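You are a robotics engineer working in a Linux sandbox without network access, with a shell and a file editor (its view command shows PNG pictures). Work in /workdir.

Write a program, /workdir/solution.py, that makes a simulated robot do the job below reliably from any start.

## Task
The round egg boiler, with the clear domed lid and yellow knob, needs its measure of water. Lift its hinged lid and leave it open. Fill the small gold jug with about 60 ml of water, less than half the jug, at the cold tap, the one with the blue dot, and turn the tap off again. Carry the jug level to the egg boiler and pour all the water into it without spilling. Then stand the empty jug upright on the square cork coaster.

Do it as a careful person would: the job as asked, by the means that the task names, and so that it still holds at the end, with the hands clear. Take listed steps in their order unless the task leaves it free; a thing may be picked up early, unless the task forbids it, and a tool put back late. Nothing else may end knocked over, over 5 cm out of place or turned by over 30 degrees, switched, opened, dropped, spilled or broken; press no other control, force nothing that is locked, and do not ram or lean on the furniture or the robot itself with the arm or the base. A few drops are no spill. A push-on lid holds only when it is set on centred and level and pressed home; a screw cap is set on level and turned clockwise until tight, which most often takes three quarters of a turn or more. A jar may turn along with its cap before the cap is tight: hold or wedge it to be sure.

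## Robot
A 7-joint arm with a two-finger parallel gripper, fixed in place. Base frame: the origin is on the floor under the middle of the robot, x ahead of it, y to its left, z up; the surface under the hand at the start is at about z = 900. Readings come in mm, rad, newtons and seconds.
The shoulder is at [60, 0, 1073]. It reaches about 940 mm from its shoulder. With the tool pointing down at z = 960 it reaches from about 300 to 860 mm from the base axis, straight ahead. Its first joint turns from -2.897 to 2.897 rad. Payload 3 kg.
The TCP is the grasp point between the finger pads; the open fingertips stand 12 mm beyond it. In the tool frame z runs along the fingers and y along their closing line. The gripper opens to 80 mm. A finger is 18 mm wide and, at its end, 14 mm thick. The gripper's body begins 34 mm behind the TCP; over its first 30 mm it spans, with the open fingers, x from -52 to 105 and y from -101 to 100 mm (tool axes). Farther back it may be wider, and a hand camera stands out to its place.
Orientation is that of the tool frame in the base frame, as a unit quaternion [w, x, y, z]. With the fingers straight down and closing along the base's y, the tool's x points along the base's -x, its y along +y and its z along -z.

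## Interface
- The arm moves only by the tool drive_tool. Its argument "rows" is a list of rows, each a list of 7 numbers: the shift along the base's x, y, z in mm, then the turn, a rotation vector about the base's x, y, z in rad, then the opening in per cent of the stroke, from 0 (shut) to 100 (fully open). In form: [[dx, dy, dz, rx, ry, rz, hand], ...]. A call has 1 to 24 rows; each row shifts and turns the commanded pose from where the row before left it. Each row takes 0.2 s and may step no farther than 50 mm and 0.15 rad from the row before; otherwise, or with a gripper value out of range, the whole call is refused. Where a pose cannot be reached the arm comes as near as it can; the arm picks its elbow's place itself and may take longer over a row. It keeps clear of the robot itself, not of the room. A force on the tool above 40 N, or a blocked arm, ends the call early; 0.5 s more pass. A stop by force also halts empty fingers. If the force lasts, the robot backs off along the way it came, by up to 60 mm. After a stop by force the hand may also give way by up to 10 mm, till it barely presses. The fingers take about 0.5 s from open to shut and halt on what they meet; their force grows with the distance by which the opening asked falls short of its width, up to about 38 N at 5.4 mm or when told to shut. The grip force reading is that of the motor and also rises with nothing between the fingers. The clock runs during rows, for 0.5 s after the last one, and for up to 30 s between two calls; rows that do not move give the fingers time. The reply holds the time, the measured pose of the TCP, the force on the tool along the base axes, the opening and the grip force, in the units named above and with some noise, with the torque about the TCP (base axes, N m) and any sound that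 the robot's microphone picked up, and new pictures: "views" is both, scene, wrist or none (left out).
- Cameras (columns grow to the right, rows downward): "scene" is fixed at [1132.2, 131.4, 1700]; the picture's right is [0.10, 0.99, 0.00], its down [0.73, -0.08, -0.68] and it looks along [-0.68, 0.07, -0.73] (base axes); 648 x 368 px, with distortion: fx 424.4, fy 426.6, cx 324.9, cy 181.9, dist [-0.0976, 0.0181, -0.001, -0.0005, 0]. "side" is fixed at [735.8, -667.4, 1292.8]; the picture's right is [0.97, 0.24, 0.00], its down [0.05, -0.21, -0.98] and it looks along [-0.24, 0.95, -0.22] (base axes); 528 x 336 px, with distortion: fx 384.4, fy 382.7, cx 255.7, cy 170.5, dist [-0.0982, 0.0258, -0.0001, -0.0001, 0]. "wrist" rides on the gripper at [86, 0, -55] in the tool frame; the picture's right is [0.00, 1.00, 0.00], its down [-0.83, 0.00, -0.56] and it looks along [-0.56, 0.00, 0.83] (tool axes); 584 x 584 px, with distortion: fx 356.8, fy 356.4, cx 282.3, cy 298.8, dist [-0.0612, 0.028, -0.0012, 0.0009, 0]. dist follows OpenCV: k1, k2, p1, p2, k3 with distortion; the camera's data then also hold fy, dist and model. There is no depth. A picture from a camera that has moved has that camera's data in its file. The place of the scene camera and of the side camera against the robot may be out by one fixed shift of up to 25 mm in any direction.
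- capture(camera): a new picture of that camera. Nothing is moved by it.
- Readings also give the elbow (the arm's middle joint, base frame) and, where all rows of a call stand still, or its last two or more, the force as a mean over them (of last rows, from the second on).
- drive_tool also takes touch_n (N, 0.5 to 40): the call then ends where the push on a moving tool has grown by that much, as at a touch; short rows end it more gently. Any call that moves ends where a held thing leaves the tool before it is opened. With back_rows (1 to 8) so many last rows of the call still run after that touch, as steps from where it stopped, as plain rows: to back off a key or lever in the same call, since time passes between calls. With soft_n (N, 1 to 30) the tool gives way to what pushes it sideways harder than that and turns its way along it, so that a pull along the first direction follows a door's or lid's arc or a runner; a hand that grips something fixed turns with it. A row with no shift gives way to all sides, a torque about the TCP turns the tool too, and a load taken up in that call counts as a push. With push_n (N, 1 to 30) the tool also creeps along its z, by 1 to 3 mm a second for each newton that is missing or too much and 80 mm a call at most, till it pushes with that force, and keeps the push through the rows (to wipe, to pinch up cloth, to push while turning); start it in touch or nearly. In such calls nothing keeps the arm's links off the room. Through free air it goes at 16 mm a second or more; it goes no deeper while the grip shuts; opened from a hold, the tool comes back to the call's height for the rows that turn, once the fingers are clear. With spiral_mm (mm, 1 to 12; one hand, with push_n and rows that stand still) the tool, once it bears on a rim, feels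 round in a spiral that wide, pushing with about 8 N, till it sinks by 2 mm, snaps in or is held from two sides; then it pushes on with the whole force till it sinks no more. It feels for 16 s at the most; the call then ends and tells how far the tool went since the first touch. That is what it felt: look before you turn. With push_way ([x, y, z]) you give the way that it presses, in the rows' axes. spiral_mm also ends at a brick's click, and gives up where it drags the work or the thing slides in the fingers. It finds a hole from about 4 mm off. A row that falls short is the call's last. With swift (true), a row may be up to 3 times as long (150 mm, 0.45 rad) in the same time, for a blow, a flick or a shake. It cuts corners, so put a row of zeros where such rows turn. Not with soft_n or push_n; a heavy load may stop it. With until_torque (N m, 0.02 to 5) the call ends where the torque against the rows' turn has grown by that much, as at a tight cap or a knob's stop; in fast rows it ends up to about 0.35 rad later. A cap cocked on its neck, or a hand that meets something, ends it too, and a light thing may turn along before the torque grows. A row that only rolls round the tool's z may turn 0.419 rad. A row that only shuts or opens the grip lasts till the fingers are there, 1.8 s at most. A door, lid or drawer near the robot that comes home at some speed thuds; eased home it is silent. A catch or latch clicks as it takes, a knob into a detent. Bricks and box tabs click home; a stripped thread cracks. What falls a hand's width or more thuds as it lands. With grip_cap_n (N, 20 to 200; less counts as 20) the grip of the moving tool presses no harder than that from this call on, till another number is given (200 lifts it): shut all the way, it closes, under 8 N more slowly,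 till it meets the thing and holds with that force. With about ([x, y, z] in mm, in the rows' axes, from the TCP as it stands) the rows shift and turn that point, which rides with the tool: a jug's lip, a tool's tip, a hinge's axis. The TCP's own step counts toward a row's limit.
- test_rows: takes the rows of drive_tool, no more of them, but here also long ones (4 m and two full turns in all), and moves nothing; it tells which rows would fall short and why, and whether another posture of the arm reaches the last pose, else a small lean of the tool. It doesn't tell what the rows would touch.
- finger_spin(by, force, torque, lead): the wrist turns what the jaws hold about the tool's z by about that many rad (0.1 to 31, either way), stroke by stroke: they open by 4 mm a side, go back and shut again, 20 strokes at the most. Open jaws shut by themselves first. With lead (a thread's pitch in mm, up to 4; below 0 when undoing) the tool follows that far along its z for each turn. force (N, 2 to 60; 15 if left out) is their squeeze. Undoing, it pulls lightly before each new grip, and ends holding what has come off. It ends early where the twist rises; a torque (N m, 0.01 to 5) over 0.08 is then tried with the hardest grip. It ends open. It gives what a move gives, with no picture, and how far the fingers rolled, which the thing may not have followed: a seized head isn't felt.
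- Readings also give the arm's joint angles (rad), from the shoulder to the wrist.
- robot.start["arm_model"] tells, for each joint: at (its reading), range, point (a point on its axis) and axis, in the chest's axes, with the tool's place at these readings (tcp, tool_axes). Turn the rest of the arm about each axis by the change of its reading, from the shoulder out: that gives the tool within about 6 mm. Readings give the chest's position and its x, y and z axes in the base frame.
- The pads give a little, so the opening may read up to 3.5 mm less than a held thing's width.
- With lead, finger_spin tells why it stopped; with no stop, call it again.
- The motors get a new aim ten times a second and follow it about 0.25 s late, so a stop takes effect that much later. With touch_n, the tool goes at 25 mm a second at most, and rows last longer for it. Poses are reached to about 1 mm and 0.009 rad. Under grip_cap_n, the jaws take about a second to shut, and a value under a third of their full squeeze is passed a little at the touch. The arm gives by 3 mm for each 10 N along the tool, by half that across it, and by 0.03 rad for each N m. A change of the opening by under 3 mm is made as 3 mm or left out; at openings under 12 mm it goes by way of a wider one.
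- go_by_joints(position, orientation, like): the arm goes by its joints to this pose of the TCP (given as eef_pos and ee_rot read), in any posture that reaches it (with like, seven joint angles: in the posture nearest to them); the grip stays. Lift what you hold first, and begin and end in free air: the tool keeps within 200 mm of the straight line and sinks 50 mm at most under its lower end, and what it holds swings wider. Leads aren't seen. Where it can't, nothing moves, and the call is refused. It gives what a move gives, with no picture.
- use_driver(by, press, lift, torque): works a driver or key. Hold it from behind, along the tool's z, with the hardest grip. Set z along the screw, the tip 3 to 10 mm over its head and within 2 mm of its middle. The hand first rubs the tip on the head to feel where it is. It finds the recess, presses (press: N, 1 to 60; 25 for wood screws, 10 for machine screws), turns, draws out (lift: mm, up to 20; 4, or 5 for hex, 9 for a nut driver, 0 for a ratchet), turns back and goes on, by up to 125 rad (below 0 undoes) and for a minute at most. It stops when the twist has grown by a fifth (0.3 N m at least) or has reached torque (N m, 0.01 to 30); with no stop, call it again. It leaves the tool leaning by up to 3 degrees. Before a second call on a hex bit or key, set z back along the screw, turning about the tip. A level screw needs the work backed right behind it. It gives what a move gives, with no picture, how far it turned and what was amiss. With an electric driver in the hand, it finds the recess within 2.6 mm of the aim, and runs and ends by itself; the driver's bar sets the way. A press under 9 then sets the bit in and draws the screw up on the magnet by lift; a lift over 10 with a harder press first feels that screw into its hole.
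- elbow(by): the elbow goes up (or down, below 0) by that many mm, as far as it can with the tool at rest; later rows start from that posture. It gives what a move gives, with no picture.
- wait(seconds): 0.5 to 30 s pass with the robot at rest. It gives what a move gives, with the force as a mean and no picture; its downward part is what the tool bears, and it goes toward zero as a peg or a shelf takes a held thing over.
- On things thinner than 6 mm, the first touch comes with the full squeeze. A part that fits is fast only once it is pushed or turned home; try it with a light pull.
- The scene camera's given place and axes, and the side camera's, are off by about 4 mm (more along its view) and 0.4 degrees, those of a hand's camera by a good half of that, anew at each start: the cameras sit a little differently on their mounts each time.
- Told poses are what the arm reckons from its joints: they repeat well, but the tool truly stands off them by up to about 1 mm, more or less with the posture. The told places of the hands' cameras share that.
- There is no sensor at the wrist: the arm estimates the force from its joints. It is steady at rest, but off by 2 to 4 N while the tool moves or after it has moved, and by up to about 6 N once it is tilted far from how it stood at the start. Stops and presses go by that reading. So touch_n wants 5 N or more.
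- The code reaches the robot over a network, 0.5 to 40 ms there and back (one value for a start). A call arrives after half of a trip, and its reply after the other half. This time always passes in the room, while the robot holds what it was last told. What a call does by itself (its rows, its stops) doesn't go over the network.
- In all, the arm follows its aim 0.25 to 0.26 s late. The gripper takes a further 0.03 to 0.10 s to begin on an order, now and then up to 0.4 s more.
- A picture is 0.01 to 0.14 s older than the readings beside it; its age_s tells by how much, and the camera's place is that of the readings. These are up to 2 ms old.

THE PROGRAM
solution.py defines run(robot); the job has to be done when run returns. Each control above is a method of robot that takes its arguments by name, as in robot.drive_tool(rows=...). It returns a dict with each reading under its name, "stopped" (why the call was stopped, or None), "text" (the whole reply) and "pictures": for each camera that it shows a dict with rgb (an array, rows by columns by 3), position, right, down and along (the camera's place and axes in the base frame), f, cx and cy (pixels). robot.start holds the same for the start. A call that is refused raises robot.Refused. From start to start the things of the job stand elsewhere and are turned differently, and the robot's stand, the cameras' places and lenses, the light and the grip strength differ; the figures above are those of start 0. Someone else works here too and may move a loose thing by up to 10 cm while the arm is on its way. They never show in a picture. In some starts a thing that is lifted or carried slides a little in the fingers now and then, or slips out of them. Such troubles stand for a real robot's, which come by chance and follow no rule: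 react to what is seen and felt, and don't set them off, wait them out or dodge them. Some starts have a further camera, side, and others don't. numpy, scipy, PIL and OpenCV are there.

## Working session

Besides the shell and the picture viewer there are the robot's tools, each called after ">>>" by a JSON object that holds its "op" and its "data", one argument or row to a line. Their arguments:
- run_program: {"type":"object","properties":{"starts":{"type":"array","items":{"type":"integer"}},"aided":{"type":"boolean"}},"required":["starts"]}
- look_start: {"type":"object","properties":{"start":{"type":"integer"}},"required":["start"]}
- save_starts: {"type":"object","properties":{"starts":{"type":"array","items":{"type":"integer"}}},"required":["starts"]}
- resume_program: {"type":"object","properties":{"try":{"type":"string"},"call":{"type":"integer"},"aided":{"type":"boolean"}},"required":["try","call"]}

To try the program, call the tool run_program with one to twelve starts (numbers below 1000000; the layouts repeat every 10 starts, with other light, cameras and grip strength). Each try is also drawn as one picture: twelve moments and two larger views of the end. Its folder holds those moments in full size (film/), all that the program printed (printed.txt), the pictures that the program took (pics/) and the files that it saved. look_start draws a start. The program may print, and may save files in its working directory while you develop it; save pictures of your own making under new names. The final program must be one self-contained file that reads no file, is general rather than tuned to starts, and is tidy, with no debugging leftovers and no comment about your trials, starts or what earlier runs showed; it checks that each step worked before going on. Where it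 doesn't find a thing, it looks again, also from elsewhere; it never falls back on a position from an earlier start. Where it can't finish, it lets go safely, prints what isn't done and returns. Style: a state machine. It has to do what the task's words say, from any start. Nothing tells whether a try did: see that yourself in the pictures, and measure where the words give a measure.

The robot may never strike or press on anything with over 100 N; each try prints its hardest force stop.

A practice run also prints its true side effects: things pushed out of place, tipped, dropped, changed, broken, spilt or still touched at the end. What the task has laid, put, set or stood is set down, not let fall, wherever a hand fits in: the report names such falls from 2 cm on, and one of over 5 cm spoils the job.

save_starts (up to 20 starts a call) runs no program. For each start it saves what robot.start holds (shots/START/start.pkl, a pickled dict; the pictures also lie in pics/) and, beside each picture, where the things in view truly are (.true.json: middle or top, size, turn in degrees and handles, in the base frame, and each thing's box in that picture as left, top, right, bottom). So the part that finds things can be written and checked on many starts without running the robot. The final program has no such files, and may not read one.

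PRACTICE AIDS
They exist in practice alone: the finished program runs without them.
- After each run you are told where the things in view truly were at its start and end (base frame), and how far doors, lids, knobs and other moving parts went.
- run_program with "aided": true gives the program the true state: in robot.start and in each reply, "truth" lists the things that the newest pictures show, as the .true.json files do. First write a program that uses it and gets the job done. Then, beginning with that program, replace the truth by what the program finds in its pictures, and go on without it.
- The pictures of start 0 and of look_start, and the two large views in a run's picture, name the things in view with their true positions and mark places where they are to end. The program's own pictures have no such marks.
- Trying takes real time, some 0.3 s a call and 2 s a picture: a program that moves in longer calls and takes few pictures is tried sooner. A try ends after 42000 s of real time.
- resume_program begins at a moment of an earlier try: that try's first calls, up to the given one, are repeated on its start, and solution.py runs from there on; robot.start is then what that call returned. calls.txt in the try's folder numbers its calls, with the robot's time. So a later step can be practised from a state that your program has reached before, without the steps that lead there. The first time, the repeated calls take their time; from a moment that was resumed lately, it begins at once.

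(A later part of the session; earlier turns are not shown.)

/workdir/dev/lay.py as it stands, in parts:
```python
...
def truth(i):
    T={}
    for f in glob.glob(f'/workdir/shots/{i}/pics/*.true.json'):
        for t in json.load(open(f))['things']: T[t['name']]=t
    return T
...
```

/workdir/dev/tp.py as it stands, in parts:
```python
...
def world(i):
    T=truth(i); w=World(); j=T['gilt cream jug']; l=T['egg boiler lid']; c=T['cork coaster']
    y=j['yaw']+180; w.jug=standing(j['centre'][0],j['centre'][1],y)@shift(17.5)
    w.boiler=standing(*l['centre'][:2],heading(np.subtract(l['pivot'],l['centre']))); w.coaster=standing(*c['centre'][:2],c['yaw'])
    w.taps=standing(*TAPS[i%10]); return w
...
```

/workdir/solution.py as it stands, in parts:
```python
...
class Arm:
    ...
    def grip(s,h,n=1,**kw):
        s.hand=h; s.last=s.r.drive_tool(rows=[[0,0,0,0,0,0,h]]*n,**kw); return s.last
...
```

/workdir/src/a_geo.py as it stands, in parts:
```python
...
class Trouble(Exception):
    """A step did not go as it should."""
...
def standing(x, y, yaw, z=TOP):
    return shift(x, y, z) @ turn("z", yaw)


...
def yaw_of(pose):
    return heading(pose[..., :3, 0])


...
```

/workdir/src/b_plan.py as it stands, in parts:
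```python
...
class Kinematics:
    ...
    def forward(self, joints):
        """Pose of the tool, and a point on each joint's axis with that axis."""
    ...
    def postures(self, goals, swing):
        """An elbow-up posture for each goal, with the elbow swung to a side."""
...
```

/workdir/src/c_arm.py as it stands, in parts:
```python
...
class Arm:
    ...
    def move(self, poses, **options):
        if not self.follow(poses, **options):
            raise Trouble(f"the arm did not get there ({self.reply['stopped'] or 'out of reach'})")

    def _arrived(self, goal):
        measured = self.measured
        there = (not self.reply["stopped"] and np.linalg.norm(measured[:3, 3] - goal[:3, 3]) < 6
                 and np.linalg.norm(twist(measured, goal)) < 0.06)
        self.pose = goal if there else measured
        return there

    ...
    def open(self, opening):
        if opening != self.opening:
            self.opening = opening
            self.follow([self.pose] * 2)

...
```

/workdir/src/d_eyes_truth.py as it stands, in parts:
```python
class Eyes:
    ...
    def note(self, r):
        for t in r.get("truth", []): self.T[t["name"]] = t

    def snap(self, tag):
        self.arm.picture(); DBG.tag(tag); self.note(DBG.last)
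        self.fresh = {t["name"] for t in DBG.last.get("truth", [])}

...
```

```bash
cd /workdir; cat src/c_arm.py src/d_eyes_truth.py src/e_job.py src/z_dbg.py
```

```text
# ---------------------------------------------------------------------------- the arm

class Arm:
    """Moves the tool and keeps track of the pose that it has been told."""

    ROW_TIME, ROWS_A_CALL = 0.2, 24

    def __init__(self, robot, planner):
        self.robot, self.planner = robot, planner
        self.reply = robot.start
        self.pose = self.measured
        self.opening = 100.0 * min(1.0, self.width / 80.0)

    @property
    def measured(self):
        w, x, y, z = self.reply["ee_rot"]
        pose = shift(*self.reply["eef_pos"])
        pose[:3, :3] = Rotation.from_quat([x, y, z, w]).as_matrix()
        return pose

    @property
    def joints(self):
        return np.array(self.reply["joint angles"])

    @property
    def width(self):
        return self.reply["grip_width"]

    @property
    def time(self):
        return self.reply["t"]

    def follow(self, poses, speed=180.0, spin=38.0, **options):
        """Straight moves through the poses, a repeated pose being a pause; False if stopped."""
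        rows, goals, last = [], [], self.pose
        for pose in poses:
            step, swing = pose[:3, 3] - last[:3, 3], twist(last, pose)
            seconds = max(np.linalg.norm(step) / speed, np.degrees(np.linalg.norm(swing)) / spin)
            count = max(1, int(np.ceil(seconds / self.ROW_TIME)))
            for share in np.arange(1, count + 1) / count:
                goal = shift(*(last[:3, 3] + share * step))
                goal[:3, :3] = Rotation.from_rotvec(share * swing).as_matrix() @ last[:3, :3]
                goals.append(goal)
                rows.append(np.r_[step / count, swing / count, self.opening].tolist())
            last = pose
        for first in range(0, len(rows), self.ROWS_A_CALL):
            batch = rows[first:first + self.ROWS_A_CALL]
            self.reply = self.robot.drive_tool(rows=batch, **options)
            if not self._arrived(goals[first + len(batch) - 1]):
                return False
        return True

    def move(self, poses, **options):
        if not self.follow(poses, **options):
            raise Trouble(f"the arm did not get there ({self.reply['stopped'] or 'out of reach'})")

    def _arrived(self, goal):
        measured = self.measured
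        there = (not self.reply["stopped"] and np.linalg.norm(measured[:3, 3] - goal[:3, 3]) < 6
                 and np.linalg.norm(twist(measured, goal)) < 0.06)
        self.pose = goal if there else measured
        return there

    def go(self, joints):
        """Take the empty hand through free air to a posture."""
        stops = self.planner.transit(self.joints, joints)
        for start, end in zip(stops, stops[1:]):
            count = int(np.ceil(max(np.abs(end - start) / [0.9, 0.7, 0.9, 0.7, 1.2, 0.9, 3.0])))
            for posture in np.linspace(start, end, count + 1)[1:]:
                goal = self.planner.model.forward(posture[None])[0][0]
                x, y, z, w = Rotation.from_matrix(goal[:3, :3]).as_quat().tolist()
                self.reply = self.robot.go_by_joints(position=goal[:3, 3].tolist(),
                                                     orientation=[w, x, y, z], like=posture.tolist())
                if not self._arrived(goal):
                    raise Trouble("the arm was stopped on its way")

    def open(self, opening):
        if opening != self.opening:
            self.opening = opening
            self.follow([self.pose] * 2)

    def shut(self, force=200):
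        """Shut the fingers and give the width of what they hold."""
        self.opening = 0
        self.follow([self.pose] * 3, grip_cap_n=force)
        return self.width

    def back_off(self, distance=85.0):
        self.move([self.pose @ shift(z=-distance)], speed=120)

    def load(self):
        """Downward force on the resting tool, as ml of water, and when it was read."""
        self.reply = self.robot.wait(seconds=0.5)
        return self.time - 0.4, -self.reply["mean force"][2] / 0.00981

    def picture(self):
        return self.robot.capture(camera="wrist")["pictures"]["wrist"]


class Eyes:
    def __init__(self, arm, world):
        self.arm, self.world = arm, world
        p = arm.robot.start["pictures"]["wrist"]
        cam = shift(*p["position"]); cam[:3, :3] = Rotation.from_matrix(np.array([p["right"], p["down"], p["along"]]).T).as_matrix()
        self.mount = np.linalg.inv(arm.pose) @ cam
        self.T = {}
        self.note(arm.robot.start)

    def note(self, r):
        for t in r.get("truth", []): self.T[t["name"]] = t

    def snap(self, tag):
        self.arm.picture(); DBG.tag(tag); self.note(DBG.last)
        self.fresh = {t["name"] for t in DBG.last.get("truth", [])}

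    def update(self):
        w, T = self.world, self.T
        if "cold tap" in T:
            t = T["cold tap"]; w.taps = standing(*t["pivot"][:2], 45 * round((heading(np.subtract(t["pivot"], t["handles"][0])) - t["now"]) / 45))
        if "gilt cream jug" in T:
            j = T["gilt cream jug"]; w.jug = standing(*j["centre"][:2], j["yaw"] + 180, j["foot_top_z"][0]) @ shift(17.5)
        if "egg boiler lid" in T:
            l = T["egg boiler lid"]; w.boiler = standing(*l["pivot"][:2], heading(np.array(l["axis"])) - 90 + 0) @ shift(-90)
            if abs(wrap(yaw_of(w.boiler) - T["egg boiler"]["yaw"] - 90)) > 90: w.boiler = standing(*l["pivot"][:2], heading(np.array(l["axis"])) + 90) @ shift(-90)
        if "cork coaster" in T:
            c = T["cork coaster"]; w.coaster = standing(*c["centre"][:2], c["yaw"])

    def search(self):
        self.snap("survey"); self.update()

    def measure(self, name):
        self.snap(name)
        if name == "jug" and "gilt cream jug" not in self.fresh: return False
        keep = self.world.jug
        self.update()
        if name != "jug": self.world.jug = keep
        return True

    def lid_angle(self):
        self.snap("lid"); return self.T["egg boiler lid"]["now"]

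    def unmoved(self, name):
        before = getattr(self.world, name); self.snap("near_" + name); keep = self.world.jug; self.update(); after = getattr(self.world, name)
        self.world.jug = keep; setattr(self.world, name, before)
        return apart(before, after) < 8

    def stream(self):
        self.snap("stream"); return self.T["cold tap"]["now"] > 4.5

    def water_in_jug(self):
        self.snap("water"); return False


# ---------------------------------------------------------------------------- the job

class Job:
    """The state machine.  Each state does one step, checks it and gives the next state."""

    VISITS = 5                    # how often a state may be entered before the job is given up

    def __init__(self, robot):
        self.robot = robot
        self.world = World()
        self.planner = Planner(robot.start, self.world)
        self.arm = Arm(robot, self.planner)
        self.eyes = Eyes(self.arm, self.world)
        self.grip = None          # how the jug is held, while it is
        self.water = 0.0          # ml in the jug
        self.to_do = ["open the lid", "fill the jug", "pour the water", "stand the jug on the coaster"]

    def run(self):
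        state, visits = self.survey, Counter()
        while state is not None:
            visits[state] += 1
            if visits[state] > self.VISITS:
                return self.give_up()
            try:
                state = state()
            except (Trouble, self.robot.Refused) as trouble:
                print(f"{state.__name__}: {trouble}")
                self.recover()
        print("Done.")

    # ---- states

    def survey(self):
        world = self.world
        self.eyes.search()
        middle = bearing(self.arm.pose[:3, 3])
        for swing in (0, 35, -35, 70, -70):
            if all(thing is not None for thing in (world.taps, world.boiler, world.jug, world.coaster)) and swing:
                break
            pose = standing(*SHOULDER, np.clip(middle + swing, -125, 125)) @ shift(430, 0, 420) @ tool(8)
            self.arm.go(self.best([Route([pose])], "look over the worktop").joints)
            self.eyes.search()
        self.find("taps")
        return self.open_lid

    def open_lid(self):
        world, arm = self.world, self.arm
        if world.lid < 10:
            self.find("boiler")
            route = self.best(knob_routes(world), "lift the lid")
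            self.approach(route, 60, "boiler")
            if not 18 < arm.shut(force=20) < 33:
                raise Trouble("missed the knob")
            arm.move(route.poses[len(APPROACH):-1], speed=60, spin=25)
            world.lid = route.choice
            arm.open(60)
            arm.move(route.poses[-1:], speed=120)
        else:
            route = self.best(push_routes(world), "push the lid up")
            arm.open(0)
            arm.go(route.joints)
            arm.move(route.poses[:-1], speed=50, spin=20)
            world.lid = 90
            arm.move(route.poses[-1:], speed=120)
        self.look(place(world.boiler, (30, 0, 110)), 25, 380)
        world.lid = self.eyes.lid_angle()
        if world.lid < 80:
            return self.open_lid
        self.done("open the lid")
        return self.fetch_jug

    def fetch_jug(self):
        """Bring the jug to where its handle can be taken, if it does not stand so."""
        self.find("jug")
        if carry_routes(self.planner, HANDLE_GRIPS, self.world.jug, fill_ends(self.world)):
            return self.open_tap
        self.take_jug(NECK_GRIPS, parking_ends)
        self.set_jug_down(parking_ends(self.world))
        return self.fetch_jug

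    def open_tap(self):
        self.turn_lever(max(TRICKLE, self.world.lever + 4))
        return self.fill_jug if self.eyes.stream() else self.open_tap

    def fill_jug(self):
        self.take_jug(HANDLE_GRIPS, fill_ends)
        _, beside, under = self.carry(fill_ends(self.world)) @ self.grip.pose
        self.arm.move([beside], speed=120)
        self.catch_water(beside, under)
        self.arm.move([shift(z=70) @ beside], speed=120)
        self.set_jug_down(parking_ends(self.world))
        self.done("fill the jug")
        return self.shut_tap

    def shut_tap(self):
        self.turn_lever(0)
        if self.eyes.stream():
            return self.shut_tap
        return self.pour

    def pour(self):
        self.find("boiler")
        self.find("coaster")
        self.take_jug(HANDLE_GRIPS, pour_ends)
        tipping = self.carry(pour_ends(self.world)) @ self.grip.pose
        self.eyes.unmoved("boiler")
        self.arm.move(tipping[1:3], speed=80, spin=25)
        self.eyes.unmoved("boiler")
        self.arm.move(list(tipping[3:]) + [tipping[-1]] * 10, speed=60, spin=12)
        DBG.scene("poured")
        self.arm.move(tipping[-2::-1], speed=100, spin=30)
        self.water = 0.0
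        self.done("pour the water")
        self.set_jug_down(stand_ends(place(self.world.coaster, (0, 0, COASTER_HEIGHT))))
        return self.check

    def check(self):
        self.find("jug")
        self.look(place(self.world.jug, (0, 0, 60)), 8, 240)
        self.eyes.water_in_jug()
        self.done("stand the jug on the coaster")
        return None

    # ---- parts of steps

    def done(self, step):
        if step in self.to_do:
            self.to_do.remove(step)

    def best(self, routes, purpose):
        ranked = self.planner.rank(routes, near=self.arm.joints)
        if not ranked:
            raise Trouble(f"no way to {purpose}")
        return ranked[0]

    def look(self, target, slant, distance, side=0.0):
        self.arm.open(100)
        self.arm.go(self.best(look_routes(self.eyes.mount, target, slant, distance, side), "look").joints)

    def find(self, name):
        height, distance = {"taps": (150, 300), "boiler": (80, 360), "jug": (40, 300), "coaster": (0, 330)}[name]
        self.look(place(getattr(self.world, name), (0, 40 * (name == "taps"), height)), 20, distance)
        if not self.eyes.measure(name):
            raise Trouble(f"cannot see the {name}")

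    def approach(self, route, opening, name):
        """Come to a grip in short steps, looking before each whether the thing is still there."""
        self.arm.open(opening)
        self.arm.go(route.joints)
        for pose in route.poses[:len(APPROACH)]:
            self.arm.move([pose], speed=70)
            if not self.eyes.unmoved(name):
                raise Trouble(f"the {name} has been moved")

    def turn_lever(self, angle):
        world, arm = self.world, self.arm
        route = self.best(lever_routes(world), "reach the cold tap")
        arm.open(50)
        arm.go(route.joints)
        self.eyes.stream()
        arm.move(route.poses[:len(APPROACH)], speed=70)
        if not 7 < arm.shut(force=20) < 18:
            raise Trouble("missed the lever")
        if angle:
            arm.move(lever_pose(world, np.linspace(world.lever, angle, 4), route.choice), speed=15)
        else:
            arm.follow(lever_pose(world, np.linspace(world.lever, -6, 8), route.choice), speed=6, touch_n=8)
        world.lever = angle
        arm.open(50)
        arm.move([lever_pose(world, angle, route.choice) @ APPROACH[0]], speed=120)

    def take_jug(self, grips, ends):
        self.find("jug")
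        routes = carry_routes(self.planner, grips, self.world.jug, ends(self.world), near=self.arm.joints)
        if not routes:
            raise Trouble("no way to take the jug")
        grip = routes[0].choice[0]
        self.approach(routes[0], grip.opening, "jug")
        if not grip.width[0] < self.arm.shut() < grip.width[1]:
            raise Trouble("missed the jug")
        self.grip, self.world.jug = grip, None

    def carry(self, ends):
        """Carry the jug level to the beginning of the best of the ends, and give its poses."""
        start = self.arm.pose @ np.linalg.inv(self.grip.pose)
        routes = carry_routes(self.planner, [self.grip], start, ends, joints=self.arm.joints)
        if not routes:
            raise Trouble("no way to carry the jug")
        _, leg, end, what = routes[0].choice
        print("carry", what, routes[0].cost)
        self.arm.move(leg[1:2] @ self.grip.pose, speed=60)
        self.eyes.snap("lifted")
        self.arm.move(np.concatenate([leg[2:], end[:1]]) @ self.grip.pose, speed=140, spin=35)
        self.eyes.snap("carried")
        return end

    def catch_water(self, beside, under):
        """Hold the jug under the stream until the rise of its weight says that it has its measure."""
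        arm = self.arm
        arm.move([under], speed=110)
        began, samples = arm.time - 0.4, []
        while True:
            samples.append(arm.load())
            if len(samples) >= 3:
                flow = np.polyfit(*np.transpose(samples), 1)[0]
                left = (MEASURE - self.water) / max(flow, 0.1) - (arm.time + 0.45 - began)
                if left < 1.2:
                    break
                if arm.time - began > 8 and flow < 0.7:
                    arm.move([beside], speed=110)
                    raise Trouble("no water gets into the jug")
        pause = max(0, round(left / arm.ROW_TIME))
        self.water += flow * (arm.time + 0.45 + pause * arm.ROW_TIME - began)
        arm.move([under] * pause + [beside], speed=110)
        print("water", self.water, flow, len(samples))

    def set_jug_down(self, ends):
        arm, grip = self.arm, self.grip
        _, low, down = self.carry(ends)
        arm.move([low @ grip.pose], speed=60)
        self.eyes.snap("low")
        touched = not arm.follow([shift(z=-8) @ down @ grip.pose], speed=8, touch_n=6)
        print("down", touched, (arm.pose @ np.linalg.inv(grip.pose))[2, 3] - down[2, 3], arm.reply["force"])
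        arm.open(grip.opening)
        self.grip, self.world.jug = None, down
        arm.back_off()

    # ---- when something goes wrong

    def recover(self):
        if self.grip is not None and self.arm.width > self.grip.width[0]:
            raise RuntimeError("holding")
        self.grip = None
        self.arm.open(max(self.arm.opening, 55))
        self.arm.back_off(60)

    def give_up(self):
        print("Not done:", ", ".join(self.to_do))


def run(robot):
    Job(robot).run()


# ======================= development hooks =======================
import pickle, time, traceback
np.set_printoptions(precision=2, suppress=True, linewidth=200)
class DBG:
    last = None; n = 0; robot = None
    @classmethod
    def tag(c, tag):
        r = dict(c.last); r['tag'] = tag; r['world'] = dict(vars(c.job.world)) if hasattr(c, 'job') else None
        r['grip'] = c.job.grip.pose if hasattr(c, 'job') and c.job.grip else None
        pickle.dump(r, open(f'{c.n:03d}_{tag}.pkl', 'wb')); c.n += 1
    @classmethod
    def scene(c, tag):
        c.robot.capture(camera='scene'); c.tag(tag)
class Spy:
    def __init__(s, robot): s._r = robot; s.start = robot.start; s.Refused = robot.Refused
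    def __getattr__(s, name):
        f = getattr(s._r, name)
        def call(**k):
            r = f(**k)
            if name == 'capture': DBG.last = r
            elif name in ('drive_tool', 'go_by_joints'):
                if r['stopped'] or 'out of reach' in r['text']: print('  !', r['t'], name, r['stopped'], [l for l in r['text'].split('\n') if 'reach' in l], r['force'])
                if name == 'go_by_joints':
                    d = np.abs(np.array(r['joint angles']) - k['like']).max()
                    if d > 0.15: print('  ! posture off', r['t'], np.array(r['joint angles']), np.array(k['like']))
            return r
        return call
def _wrap(name):
    f = getattr(Job, name)
    def g(self, *a, **k):
        print(f'[{self.arm.time:6.1f}] {name}'); return f(self, *a, **k)
    g.__name__ = name; setattr(Job, name, g)
for _n in ('survey', 'open_lid', 'fetch_jug', 'open_tap', 'fill_jug', 'shut_tap', 'pour', 'check'): _wrap(_n)
def run(robot):
    DBG.robot = Spy(robot); DBG.job = Job(DBG.robot); DBG.job.run()
```

```bash
cd /workdir; cat dev/geo.py; cat dev/mg.py; cat dev/lay.py; cat dev/tp.py; cat shots/1/*.true.json 2>/dev/null | head -5; ls shots/1 shots/1/pics
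```

```text
import numpy as np, cv2, pickle, json, glob
class Cam:
    def __init__(s,p):
        s.rgb=p.get('rgb'); s.o=np.array(p['position'],float)
        M=np.array([p['right'],p['down'],p['along']],float); U,_,V=np.linalg.svd(M); s.M=U@V
        s.K=np.array([[p['f'],0,p['cx']],[0,p.get('fy',p['f']),p['cy']],[0,0,1.]]); s.d=np.array(p.get('dist',[0]*5),float)
    def px(s,P):
        P=np.asarray(P,float); sh=P.shape[:-1]; c=(P.reshape(-1,3)-s.o)@s.M.T
        x,y=c[:,0]/c[:,2],c[:,1]/c[:,2]; r=x*x+y*y; k1,k2,p1,p2,k3=s.d
        g=1+r*(k1+r*(k2+r*k3))
        u=x*g+2*p1*x*y+p2*(r+2*x*x); v=y*g+p1*(r+2*y*y)+2*p2*x*y
        return np.stack([s.K[0,0]*u+s.K[0,2],s.K[1,1]*v+s.K[1,2]],-1).reshape(*sh,2)
    def ray(s,uv):
        uv=np.asarray(uv,float); sh=uv.shape[:-1]
        n=cv2.undistortPointsIter(uv.reshape(-1,1,2),s.K,s.d,None,None,(3,20,1e-9)).reshape(-1,2)
        d=np.column_stack([n,np.ones(len(n))])@s.M
        return (d/np.linalg.norm(d,axis=1)[:,None]).reshape(*sh,3)
    def onz(s,uv,z):
        d=s.ray(uv); return s.o+d*((z-s.o[2])/d[...,2])[...,None]
def tri(obs):
    A=np.zeros((3,3));b=np.zeros(3)
    for c,uv in obs:
        d=c.ray(uv); P=np.eye(3)-np.outer(d,d); A+=P; b+=P@c.o
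    p=np.linalg.solve(A,b); return p,[float(np.linalg.norm(c.px(p)-uv).round(1)) for c,uv in obs]
def load(f,cam='wrist'):
    if f.endswith('.png'):
        p=json.load(open(f[:-4]+'.json')); p['rgb']=cv2.imread(f)[...,::-1].copy(); return Cam(p)
    return Cam(pickle.load(open(f,'rb'))['pictures'][cam])
def crop(c,box,sc,out=None,grid=20):
    x0,y0,x1,y1=box
    im=cv2.resize(c.rgb[y0:y1,x0:x1],None,fx=sc,fy=sc,interpolation=cv2.INTER_CUBIC)[...,::-1].copy()
    for x in range((x0//grid+1)*grid,x1,grid):
        X=int((x-x0+.5)*sc); cv2.line(im,(X,0),(X,8),(0,0,255),1); cv2.putText(im,str(x),(X-12,20),0,.4,(0,0,255),1)
    for y in range((y0//grid+1)*grid,y1,grid):
        Y=int((y-y0+.5)*sc); cv2.line(im,(0,Y),(8,Y),(0,0,255),1); cv2.putText(im,str(y),(10,Y+4),0,.4,(0,0,255),1)
    if out: cv2.imwrite(out,im)
    return im
def ortho(c,O,U,V,ur,vr,res):
    u=np.arange(ur[0],ur[1],res); v=np.arange(vr[0],vr[1],res)
    P=np.asarray(O,float)+u[None,:,None]*np.asarray(U,float)+v[:,None,None]*np.asarray(V,float)
    q=c.px(P).astype(np.float32)
    bad=((P-c.o)@c.M[2])<0.5*np.linalg.norm(P-c.o,axis=-1); q[bad]=-10
    im=cv2.remap(c.rgb,q[...,0],q[...,1],cv2.INTER_CUBIC)[...,::-1].copy()
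    return im,u,v
def gridded(c,O,U,V,ur,vr,res,g=20):
    im,u,v=ortho(c,O,U,V,ur,vr,res); ov=im.copy()
    for x in np.arange(np.ceil(ur[0]/g)*g,ur[1],g):
        X=int(round((x-ur[0])/res)); cv2.line(ov,(X,0),(X,im.shape[0]),(0,0,255),1); cv2.putText(im,str(int(x)),(X-12,12),0,.38,(255,0,0),1)
    for y in np.arange(np.ceil(vr[0]/g)*g,vr[1],g):
        Y=int(round((y-vr[0])/res)); cv2.line(ov,(0,Y),(im.shape[1],Y),(0,0,255),1); cv2.putText(im,str(int(y)),(2,Y+4),0,.38,(255,0,0),1)
    return cv2.addWeighted(im,.8,ov,.2,0)
import sys,cv2,numpy as np
out=sys.argv[1]; nc=int(sys.argv[2]); fs=sys.argv[3:]
ims=[cv2.imread(f) for f in fs]
for f,i in zip(fs,ims): cv2.putText(i,'/'.join(f.split('/')[-2:])[-34:],(5,18),0,0.55,(0,0,255),2)
H=max(i.shape[0] for i in ims);W=max(i.shape[1] for i in ims)
ims=[np.pad(i,((0,H-i.shape[0]),(0,W-i.shape[1]),(0,0))) for i in ims]
while len(ims)%nc: ims.append(ims[0]*0)
cv2.imwrite(out,np.vstack([np.hstack(ims[j:j+nc]) for j in range(0,len(ims),nc)]))
import pickle, numpy as np, json,glob,sys
def truth(i):
    T={}
    for f in glob.glob(f'/workdir/shots/{i}/pics/*.true.json'):
        for t in json.load(open(f))['things']: T[t['name']]=t
    return T
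if __name__=='__main__':
  for i in range(20):
    s=pickle.load(open(f'shots/{i}/start.pkl','rb')); T=truth(i)
    j=T['gilt cream jug']; b=T['egg boiler']; l=T['egg boiler lid']; c=T['cork coaster']; t=T.get('cold tap')
    f=lambda p:'(%4d,%4d) r%3d az%4d'%(p[0],p[1],np.hypot(p[0]-60,p[1]),np.degrees(np.arctan2(p[1],p[0]-60)))
    hd=np.degrees(np.arctan2(l['pivot'][1]-l['centre'][1],l['pivot'][0]-l['centre'][0]))
    print(i,'jug',f(j['centre']),'h',j['yaw'],'| boil',f(l['centre']),'hinge %4d'%hd,'| co',f(c['centre']),'| tap',f(t['pivot']) if t else None, t and round(np.degrees(np.arctan2(t['pivot'][1]-t['handles'][0][1],t['pivot'][0]-t['handles'][0][0]))), list(T.keys()-{'gilt cream jug','egg boiler','egg boiler lid','cork coaster','cold tap'}), s['eef_pos'], 'side' in s['pictures'])
import sys,time,pickle; sys.path.insert(0,'/workdir/dev')
import numpy as np
exec(open('/workdir/src/a_geo.py').read()+open('/workdir/src/b_plan.py').read())
from lay import truth
np.set_printoptions(precision=2,suppress=True,linewidth=200)
TAPS={0:(648,506,45),1:(100,816,90),2:(100,816,90),3:(766,-250,0),4:(507,790,45),5:(50,766,90),6:(295,861,45),7:(507,790,45),8:(150,766,90),9:(766,-350,0)}
def world(i):
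    T=truth(i); w=World(); j=T['gilt cream jug']; l=T['egg boiler lid']; c=T['cork coaster']
    y=j['yaw']+180; w.jug=standing(j['centre'][0],j['centre'][1],y)@shift(17.5)
    w.boiler=standing(*l['centre'][:2],heading(np.subtract(l['pivot'],l['centre']))); w.coaster=standing(*c['centre'][:2],c['yaw'])
    w.taps=standing(*TAPS[i%10]); return w
def gd(g): 
    z=g.pose[:3,2]; return 'tilt%d roll%d side%d'%(round(np.degrees(np.arccos(-z[2]))),0 if g.pose[2,0]<=1e-6 else 180,heading(z))
if __name__=='__main__':
  for i in map(int,sys.argv[1:]):
    st=pickle.load(open(f'/workdir/shots/{i}/start.pkl','rb')); w=world(i); P=Planner(st,w); print('=== L',i)
    t=time.time(); r=P.rank(knob_routes(w)); print('knob',len(r),r and (round(r[0].cost,2),r[0].choice,(np.linalg.inv(w.boiler)@r[0].poses[[0,-1]])[:,:3,2].ravel(),r[0].joints),round(time.time()-t,1))
    if r and r[0].choice<90:
        w.lid=r[0].choice; r=P.rank(push_routes(w)); print('push',len(r),r and (round(r[0].cost,2),wrap(heading(r[0].poses[0][:3,2])-yaw_of(w.boiler)),np.degrees(np.arccos(-r[0].poses[[0,-1],2,2])),r[0].joints))
    w.lid=91
    r=P.rank(lever_routes(w)); print('lever',[(round(x.cost,2),x.choice[:3,2]) for x in r[:2]])
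    t=time.time(); r=carry_routes(P,HANDLE_GRIPS,w.jug,fill_ends(w)); print('fill',len(r),r and (round(r[0].cost,2),gd(r[0].choice[0]),r[0].choice[1][1,2,3],wrap(yaw_of(r[0].choice[2][0])-yaw_of(w.taps)),r[0].joints),round(time.time()-t,1))
    if not r:
        t=time.time(); r=carry_routes(P,NECK_GRIPS,w.jug,parking_ends(w)); print('G0',len(r),r and (round(r[0].cost,2),gd(r[0].choice[0]),r[0].choice[2][-1,:3,3]),round(time.time()-t,1))
        if not r: continue
        w.jug=r[0].choice[2][-1]; r=carry_routes(P,HANDLE_GRIPS,w.jug,fill_ends(w)); print('fill',len(r),r and (round(r[0].cost,2),gd(r[0].choice[0])))
    q=r[0].joints[None]
    for p in r[0].poses: q=P.model.reach(q,p[None],3)[0]
    g,_,e,_=r[0].choice; q=P.model.reach(q,(e[0]@g.pose)[None],6)[0]
    t=time.time(); r=carry_routes(P,[g],e[0],parking_ends(w),q[0]); w.jug=r[0].choice[2][-1]; print('park',len(r),round(r[0].cost,2),seen_from(w.taps,w.jug[:3,3]),wrap(yaw_of(w.jug)-bearing(w.jug[:3,3])),round(time.time()-t,1))
    t=time.time(); r=carry_routes(P,HANDLE_GRIPS,w.jug,pour_ends(w)); print('pour',len(r),r and (round(r[0].cost,2),gd(r[0].choice[0]),r[0].choice[1][1,2,3],r[0].choice[3],'delta',wrap(yaw_of(r[0].choice[2][0])-bearing(w.boiler[:3,3])),seen_from(w.boiler,place(r[0].choice[2][-1],SPOUT)),r[0].joints),round(time.time()-t,1))
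shots/1:
pics
start.pkl

shots/1/pics:
000_scene.json
000_scene.png
000_scene.true.json
000_side.json
000_side.png
000_side.true.json
000_wrist.json
000_wrist.png
000_wrist.true.json
```

```bash
cd /workdir; python3 - <<'E'
s=open('src/e_job.py').read()
s=s.replace('''            raise RuntimeError("holding")
        self.grip = None
''','''            raise RuntimeError("holding")
        if self.grip is not None:
            lost = self.arm.pose @ np.linalg.inv(self.grip.pose)
            self.world.jug = standing(*lost[:2, 3], yaw_of(lost))
        self.grip = None
''')
open('src/e_job.py','w').write(s)
E
cat > build.sh <<'E'
#!/bin/bash
cd /workdir
case $1 in
 truth) cat src/a_geo.py src/b_plan.py src/c_arm.py src/d_eyes_truth.py src/e_job.py src/z_dbg.py > solution.py;;
 dev) cat src/a_geo.py src/b_plan.py src/c_arm.py src/d_eyes.py src/e_job.py src/z_dbg.py > solution.py;;
 final) cat src/a_geo.py src/b_plan.py src/c_arm.py src/d_eyes.py src/e_job.py > solution.py;;
esac
E
chmod +x build.sh; ./build.sh truth
```

```text
(no output)
```

>>> {"op": "run_program", "data": {
  "starts": [4,6],
  "aided": true
}}

```text
start 4: the program crashed; ended at 15 s after 13 calls; force stops 0; side effects: none; picture: runs/014_start4/film.png
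truly, at the start (base frame, mm): egg boiler lid middle [761.0, 368.0, 1014.0], turned to -0.0 degrees (shut 0.0, open 95.0); gilt cream jug middle [589.0, 132.0, 943.0], turned -31.0 degrees; egg boiler middle [758.0, 370.0, 935.0], turned -115.0 degrees; cork coaster middle [433.0, 248.0, 902.0], turned 39.0 degrees
truly, at the end (base frame, mm): egg boiler lid middle [761.0, 368.0, 1014.0], turned to -0.0 degrees (shut 0.0, open 95.0); gilt cream jug middle [589.0, 132.0, 943.0], turned -31.0 degrees; egg boiler middle [758.0, 370.0, 935.0], turned -115.0 degrees; cork coaster middle [433.0, 248.0, 902.0], turned 39.0 degrees
truly, parts that move: egg boiler lid turns from 0 (shut) to 95 (open) degrees: -0 at the start, -0 to -0 on the way, -0 at the end
[   0.0] survey
Traceback (most recent call last):
  File "solution.py", line 925, in run
    DBG.robot = Spy(robot); DBG.job = Job(DBG.robot); DBG.job.run()
                                                      ~~~~~~~~~~~^^
  File "solution.py", line 668, in run
    state = state()
  File "solution.py", line 921, in g
    print(f'[{self.arm.time:6.1f}] {name}'); return f(self, *a, **k)
                                                    ~^^^^^^^^^^^^^^^
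  File "solution.py", line 686, in survey
    self.find("taps")
    ~~~~~~~~~^^^^^^^^
  File "solution.py", line 785, in find
    self.look(place(getattr(self.world, name), (0, 40 * (name == "taps"), height)), 20, distance)
              ~~~~~^^^^^^^^^^^^^^^^^^^^^^^^^^^^^^^^^^^^^^^^^^^^^^^^^^^^^^^^^^^^^^^
  File "solution.py", line 83, in place
    return pose[..., :3, :3] @ points + pose[..., :3, 3]
           ~~~~^^^^^^^^^^^^^
TypeError: 'NoneType' object is not subscriptable

start 6: the program crashed; ended at 35 s after 33 calls; force stops 0; side effects: none; picture: runs/014_start6/film.png
truly, at the start (base frame, mm): egg boiler lid middle [554.0, 437.0, 1014.0], turned to -0.0 degrees (shut 0.0, open 95.0); gilt cream jug middle [297.0, 351.0, 943.0], turned -46.0 degrees; egg boiler middle [550.0, 437.0, 935.0], turned -88.0 degrees; cork coaster middle [143.0, 354.0, 902.0], turned 155.0 degrees
truly, at the end (base frame, mm): egg boiler lid middle [554.0, 437.0, 1014.0], turned to -0.0 degrees (shut 0.0, open 95.0); gilt cream jug middle [297.0, 351.0, 943.0], turned -46.0 degrees; egg boiler middle [550.0, 437.0, 935.0], turned -88.0 degrees; cork coaster middle [143.0, 354.0, 902.0], turned 155.0 degrees
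truly, parts that move: egg boiler lid turns from 0 (shut) to 95 (open) degrees: -0 at the start, -0 to -0 on the way, -0 at the end; egg boiler switch turns from 0 (shut) to 18 (open) degrees: 0 at the start, 0 to 0 on the way, 0 at the end
[   0.0] survey
survey: it found no way there; nothing moved
[  10.6] survey
survey: it found no way there; nothing moved
[  18.7] survey
Traceback (most recent call last):
  File "solution.py", line 925, in run
    DBG.robot = Spy(robot); DBG.job = Job(DBG.robot); DBG.job.run()
                                                      ~~~~~~~~~~~^^
  File "solution.py", line 668, in run
    state = state()
  File "solution.py", line 921, in g
    print(f'[{self.arm.time:6.1f}] {name}'); return f(self, *a, **k)
                                                    ~^^^^^^^^^^^^^^^
  File "solution.py", line 686, in survey
    self.find("taps")
    ~~~~~~~~~^^^^^^^^
  File "solution.py", line 785, in find
    self.look(place(getattr(self.world, name), (0, 40 * (name == "taps"), height)), 20, distance)
              ~~~~~^^^^^^^^^^^^^^^^^^^^^^^^^^^^^^^^^^^^^^^^^^^^^^^^^^^^^^^^^^^^^^^
  File "solution.py", line 83, in place
    return pose[..., :3, :3] @ points + pose[..., :3, 3]
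           ~~~~^^^^^^^^^^^^^
TypeError: 'NoneType' object is not subscriptable
```

```bash
cd /workdir; cat runs/014_start4/calls.txt | cut -c1-250; cat runs/014_start6/calls.txt | cut -c1-260; python3 dev/mg.py dev/m.png 3 runs/014_start4/pics/*wrist.png; ls runs/014_start4/pics
```

```text
1 0.1 s capture
2 1.2 s go_by_joints
3 1.2 s capture
4 2.9 s go_by_joints
5 3.0 s capture
6 5.5 s go_by_joints
7 5.5 s capture
8 7.7 s go_by_joints
9 10.0 s go_by_joints
10 10.0 s capture
11 12.7 s go_by_joints
12 15.3 s go_by_joints
13 15.3 s capture
1 0.1 s capture
2 1.8 s go_by_joints
3 1.8 s capture
4 3.7 s go_by_joints
5 3.8 s capture
6 6.3 s go_by_joints
7 6.3 s capture
8 8.7 s go_by_joints
9 10.6 s drive_tool
10 10.6 s capture
11 12.2 s go_by_joints
12 12.2 s capture
13 14.1 s go_by_joints
14 14.1 s capture
15 16.6 s go_by_joints
16 16.7 s capture
17 18.7 s drive_tool
18 18.7 s capture
19 19.8 s go_by_joints
20 19.9 s capture
21 21.8 s go_by_joints
22 21.8 s capture
23 23.8 s go_by_joints
24 25.5 s go_by_joints
25 25.6 s capture
26 27.9 s go_by_joints
27 30.0 s go_by_joints
28 30.0 s capture
29 32.8 s go_by_joints
30 35.4 s go_by_joints
31 35.4 s capture
000_scene.json
000_scene.png
000_side.json
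000_side.png
000_wrist.json
000_wrist.png
001_wrist.json
001_wrist.png
003_wrist.json
003_wrist.png
005_wrist.json
005_wrist.png
008_wrist.json
008_wrist.png
011_wrist.json
011_wrist.png
015_wrist.json
015_wrist.png
```

View /workdir/dev/m.png

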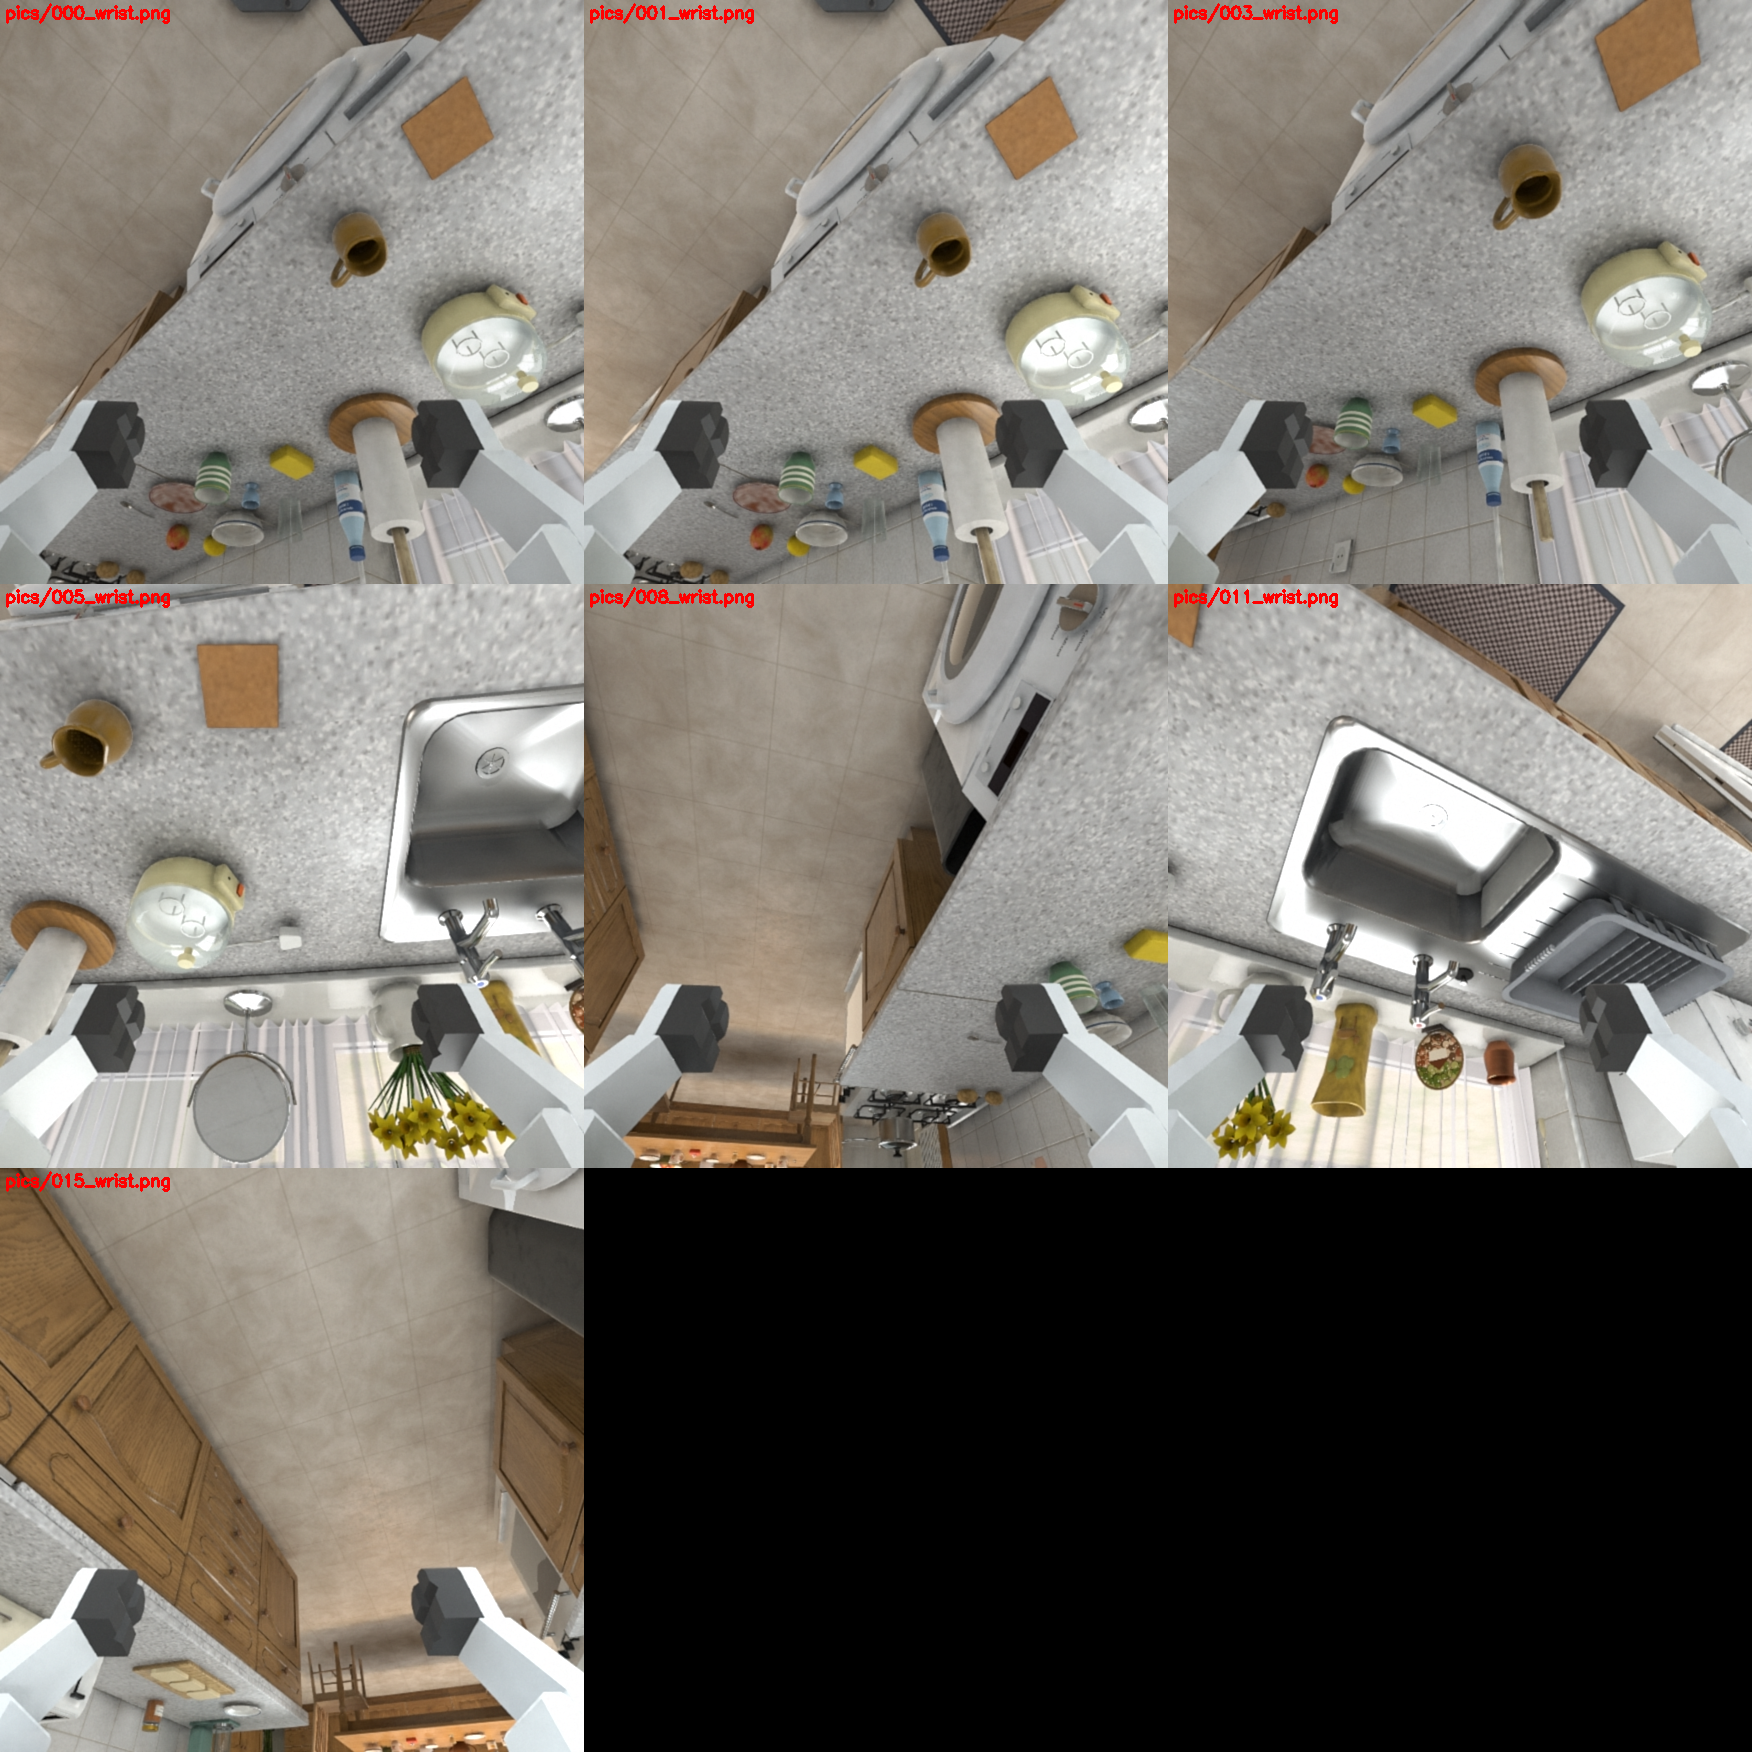

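```bash
cd /workdir; python3 - <<'E'
import sys; sys.path.insert(0,'dev')
from lay import truth
TAPS={0:(648,506,45),1:(100,816,90),2:(100,816,90),3:(766,-250,0),4:(507,790,45),5:(50,766,90),6:(295,861,45),7:(507,790,45),8:(150,766,90),9:(766,-350,0)}
tab=[(tuple(truth(i)['egg boiler']['centre'][:2]),TAPS[i]) for i in range(10)]
s=open('src/d_eyes_truth.py').read()
s=s.replace('''        self.note(arm.robot.start)
''','''        self.note(arm.robot.start)
        tab = %r
        world.taps = standing(*min(tab, key=lambda e: np.linalg.norm(np.subtract(e[0], self.T["egg boiler"]["centre"][:2])))[1])
''' % tab)
s=s.replace('''self.snap("stream"); return self.T["cold tap"]["now"] > 4.5''','''self.snap("stream"); return self.T["cold tap"]["now"] > 4.5 if "cold tap" in self.T else self.world.lever > 4''')
open('src/d_eyes_truth.py','w').write(s)

s=open('src/c_arm.py').read()
old=s[s.index('            for posture in np.linspace(start, end, count + 1)[1:]:'):s.index('    def open(self')]
new='''            postures = np.linspace(start, end, count + 1)
            for before, posture in zip(postures, postures[1:]):
                self._swing(self.planner.model.forward(np.linspace(before, posture, 7)[1:])[0], posture)

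    def _swing(self, poses, posture):
        x, y, z, w = Rotation.from_matrix(poses[-1, :3, :3]).as_quat().tolist()
        try:
            self.reply = self.robot.go_by_joints(position=poses[-1, :3, 3].tolist(),
                                                 orientation=[w, x, y, z], like=posture.tolist())
        except self.robot.Refused:
            return self.move(poses)
        if not self._arrived(poses[-1]):
            raise Trouble("the arm was stopped on its way")

'''
s=s.replace(old,new); open('src/c_arm.py','w').write(s)

s=open('src/e_job.py').read()
s=s.replace('''            if all(thing is not None for thing in (world.taps, world.boiler, world.jug, world.coaster)) and swing:
''','''            if all(thing is not None for thing in (world.taps, world.boiler, world.jug, world.coaster)) and abs(swing) > 40:
''')
open('src/e_job.py','w').write(s)
E
./build.sh truth
```

```text
(no output)
```

>>> {"op": "run_program", "data": {
  "starts": [4,6],
  "aided": true
}}

```text
start 4: the program ran to its end; ended at 43 s after 44 calls; force stops 0; side effects: none; picture: runs/015_start4/film.png
truly, at the start (base frame, mm): egg boiler lid middle [761.0, 368.0, 1014.0], turned to -0.0 degrees (shut 0.0, open 95.0); gilt cream jug middle [589.0, 132.0, 943.0], turned -31.0 degrees; egg boiler middle [758.0, 370.0, 935.0], turned -115.0 degrees; cork coaster middle [433.0, 248.0, 902.0], turned 39.0 degrees
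truly, at the end (base frame, mm): egg boiler lid middle [761.0, 368.0, 1014.0], turned to -0.0 degrees (shut 0.0, open 95.0); gilt cream jug middle [589.0, 132.0, 943.0], turned -31.0 degrees; egg boiler middle [758.0, 370.0, 935.0], turned -115.0 degrees; cork coaster middle [433.0, 248.0, 902.0], turned 39.0 degrees
truly, parts that move: egg boiler lid turns from 0 (shut) to 95 (open) degrees: -0 at the start, -0 to -0 on the way, -0 at the end
[   0.0] survey
survey: no way to look
[   8.4] survey
survey: no way to look
[  18.1] survey
survey: no way to look
[  27.1] survey
survey: no way to look
[  35.9] survey
survey: no way to look
Not done: open the lid, fill the jug, pour the water, stand the jug on the coaster

start 6: the program ran to its end; ended at 42 s after 45 calls; force stops 0; side effects: none; picture: runs/015_start6/film.png
truly, at the start (base frame, mm): egg boiler lid middle [554.0, 437.0, 1014.0], turned to -0.0 degrees (shut 0.0, open 95.0); gilt cream jug middle [297.0, 351.0, 943.0], turned -46.0 degrees; egg boiler middle [550.0, 437.0, 935.0], turned -88.0 degrees; cork coaster middle [143.0, 354.0, 902.0], turned 155.0 degrees
truly, at the end (base frame, mm): egg boiler lid middle [554.0, 437.0, 1014.0], turned to -0.0 degrees (shut 0.0, open 95.0); gilt cream jug middle [297.0, 351.0, 943.0], turned -46.0 degrees; egg boiler middle [550.0, 437.0, 935.0], turned -88.0 degrees; cork coaster middle [143.0, 354.0, 902.0], turned 155.0 degrees
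truly, parts that move: egg boiler lid turns from 0 (shut) to 95 (open) degrees: -0 at the start, -0 to -0 on the way, -0 at the end; egg boiler switch turns from 0 (shut) to 18 (open) degrees: 0 at the start, 0 to 0 on the way, 0 at the end
[   0.0] survey
survey: no way to look
[   9.3] survey
survey: no way to look
[  18.5] survey
survey: no way to look
[  26.3] survey
survey: no way to look
[  34.3] survey
survey: no way to look
Not done: open the lid, fill the jug, pour the water, stand the jug on the coaster
```

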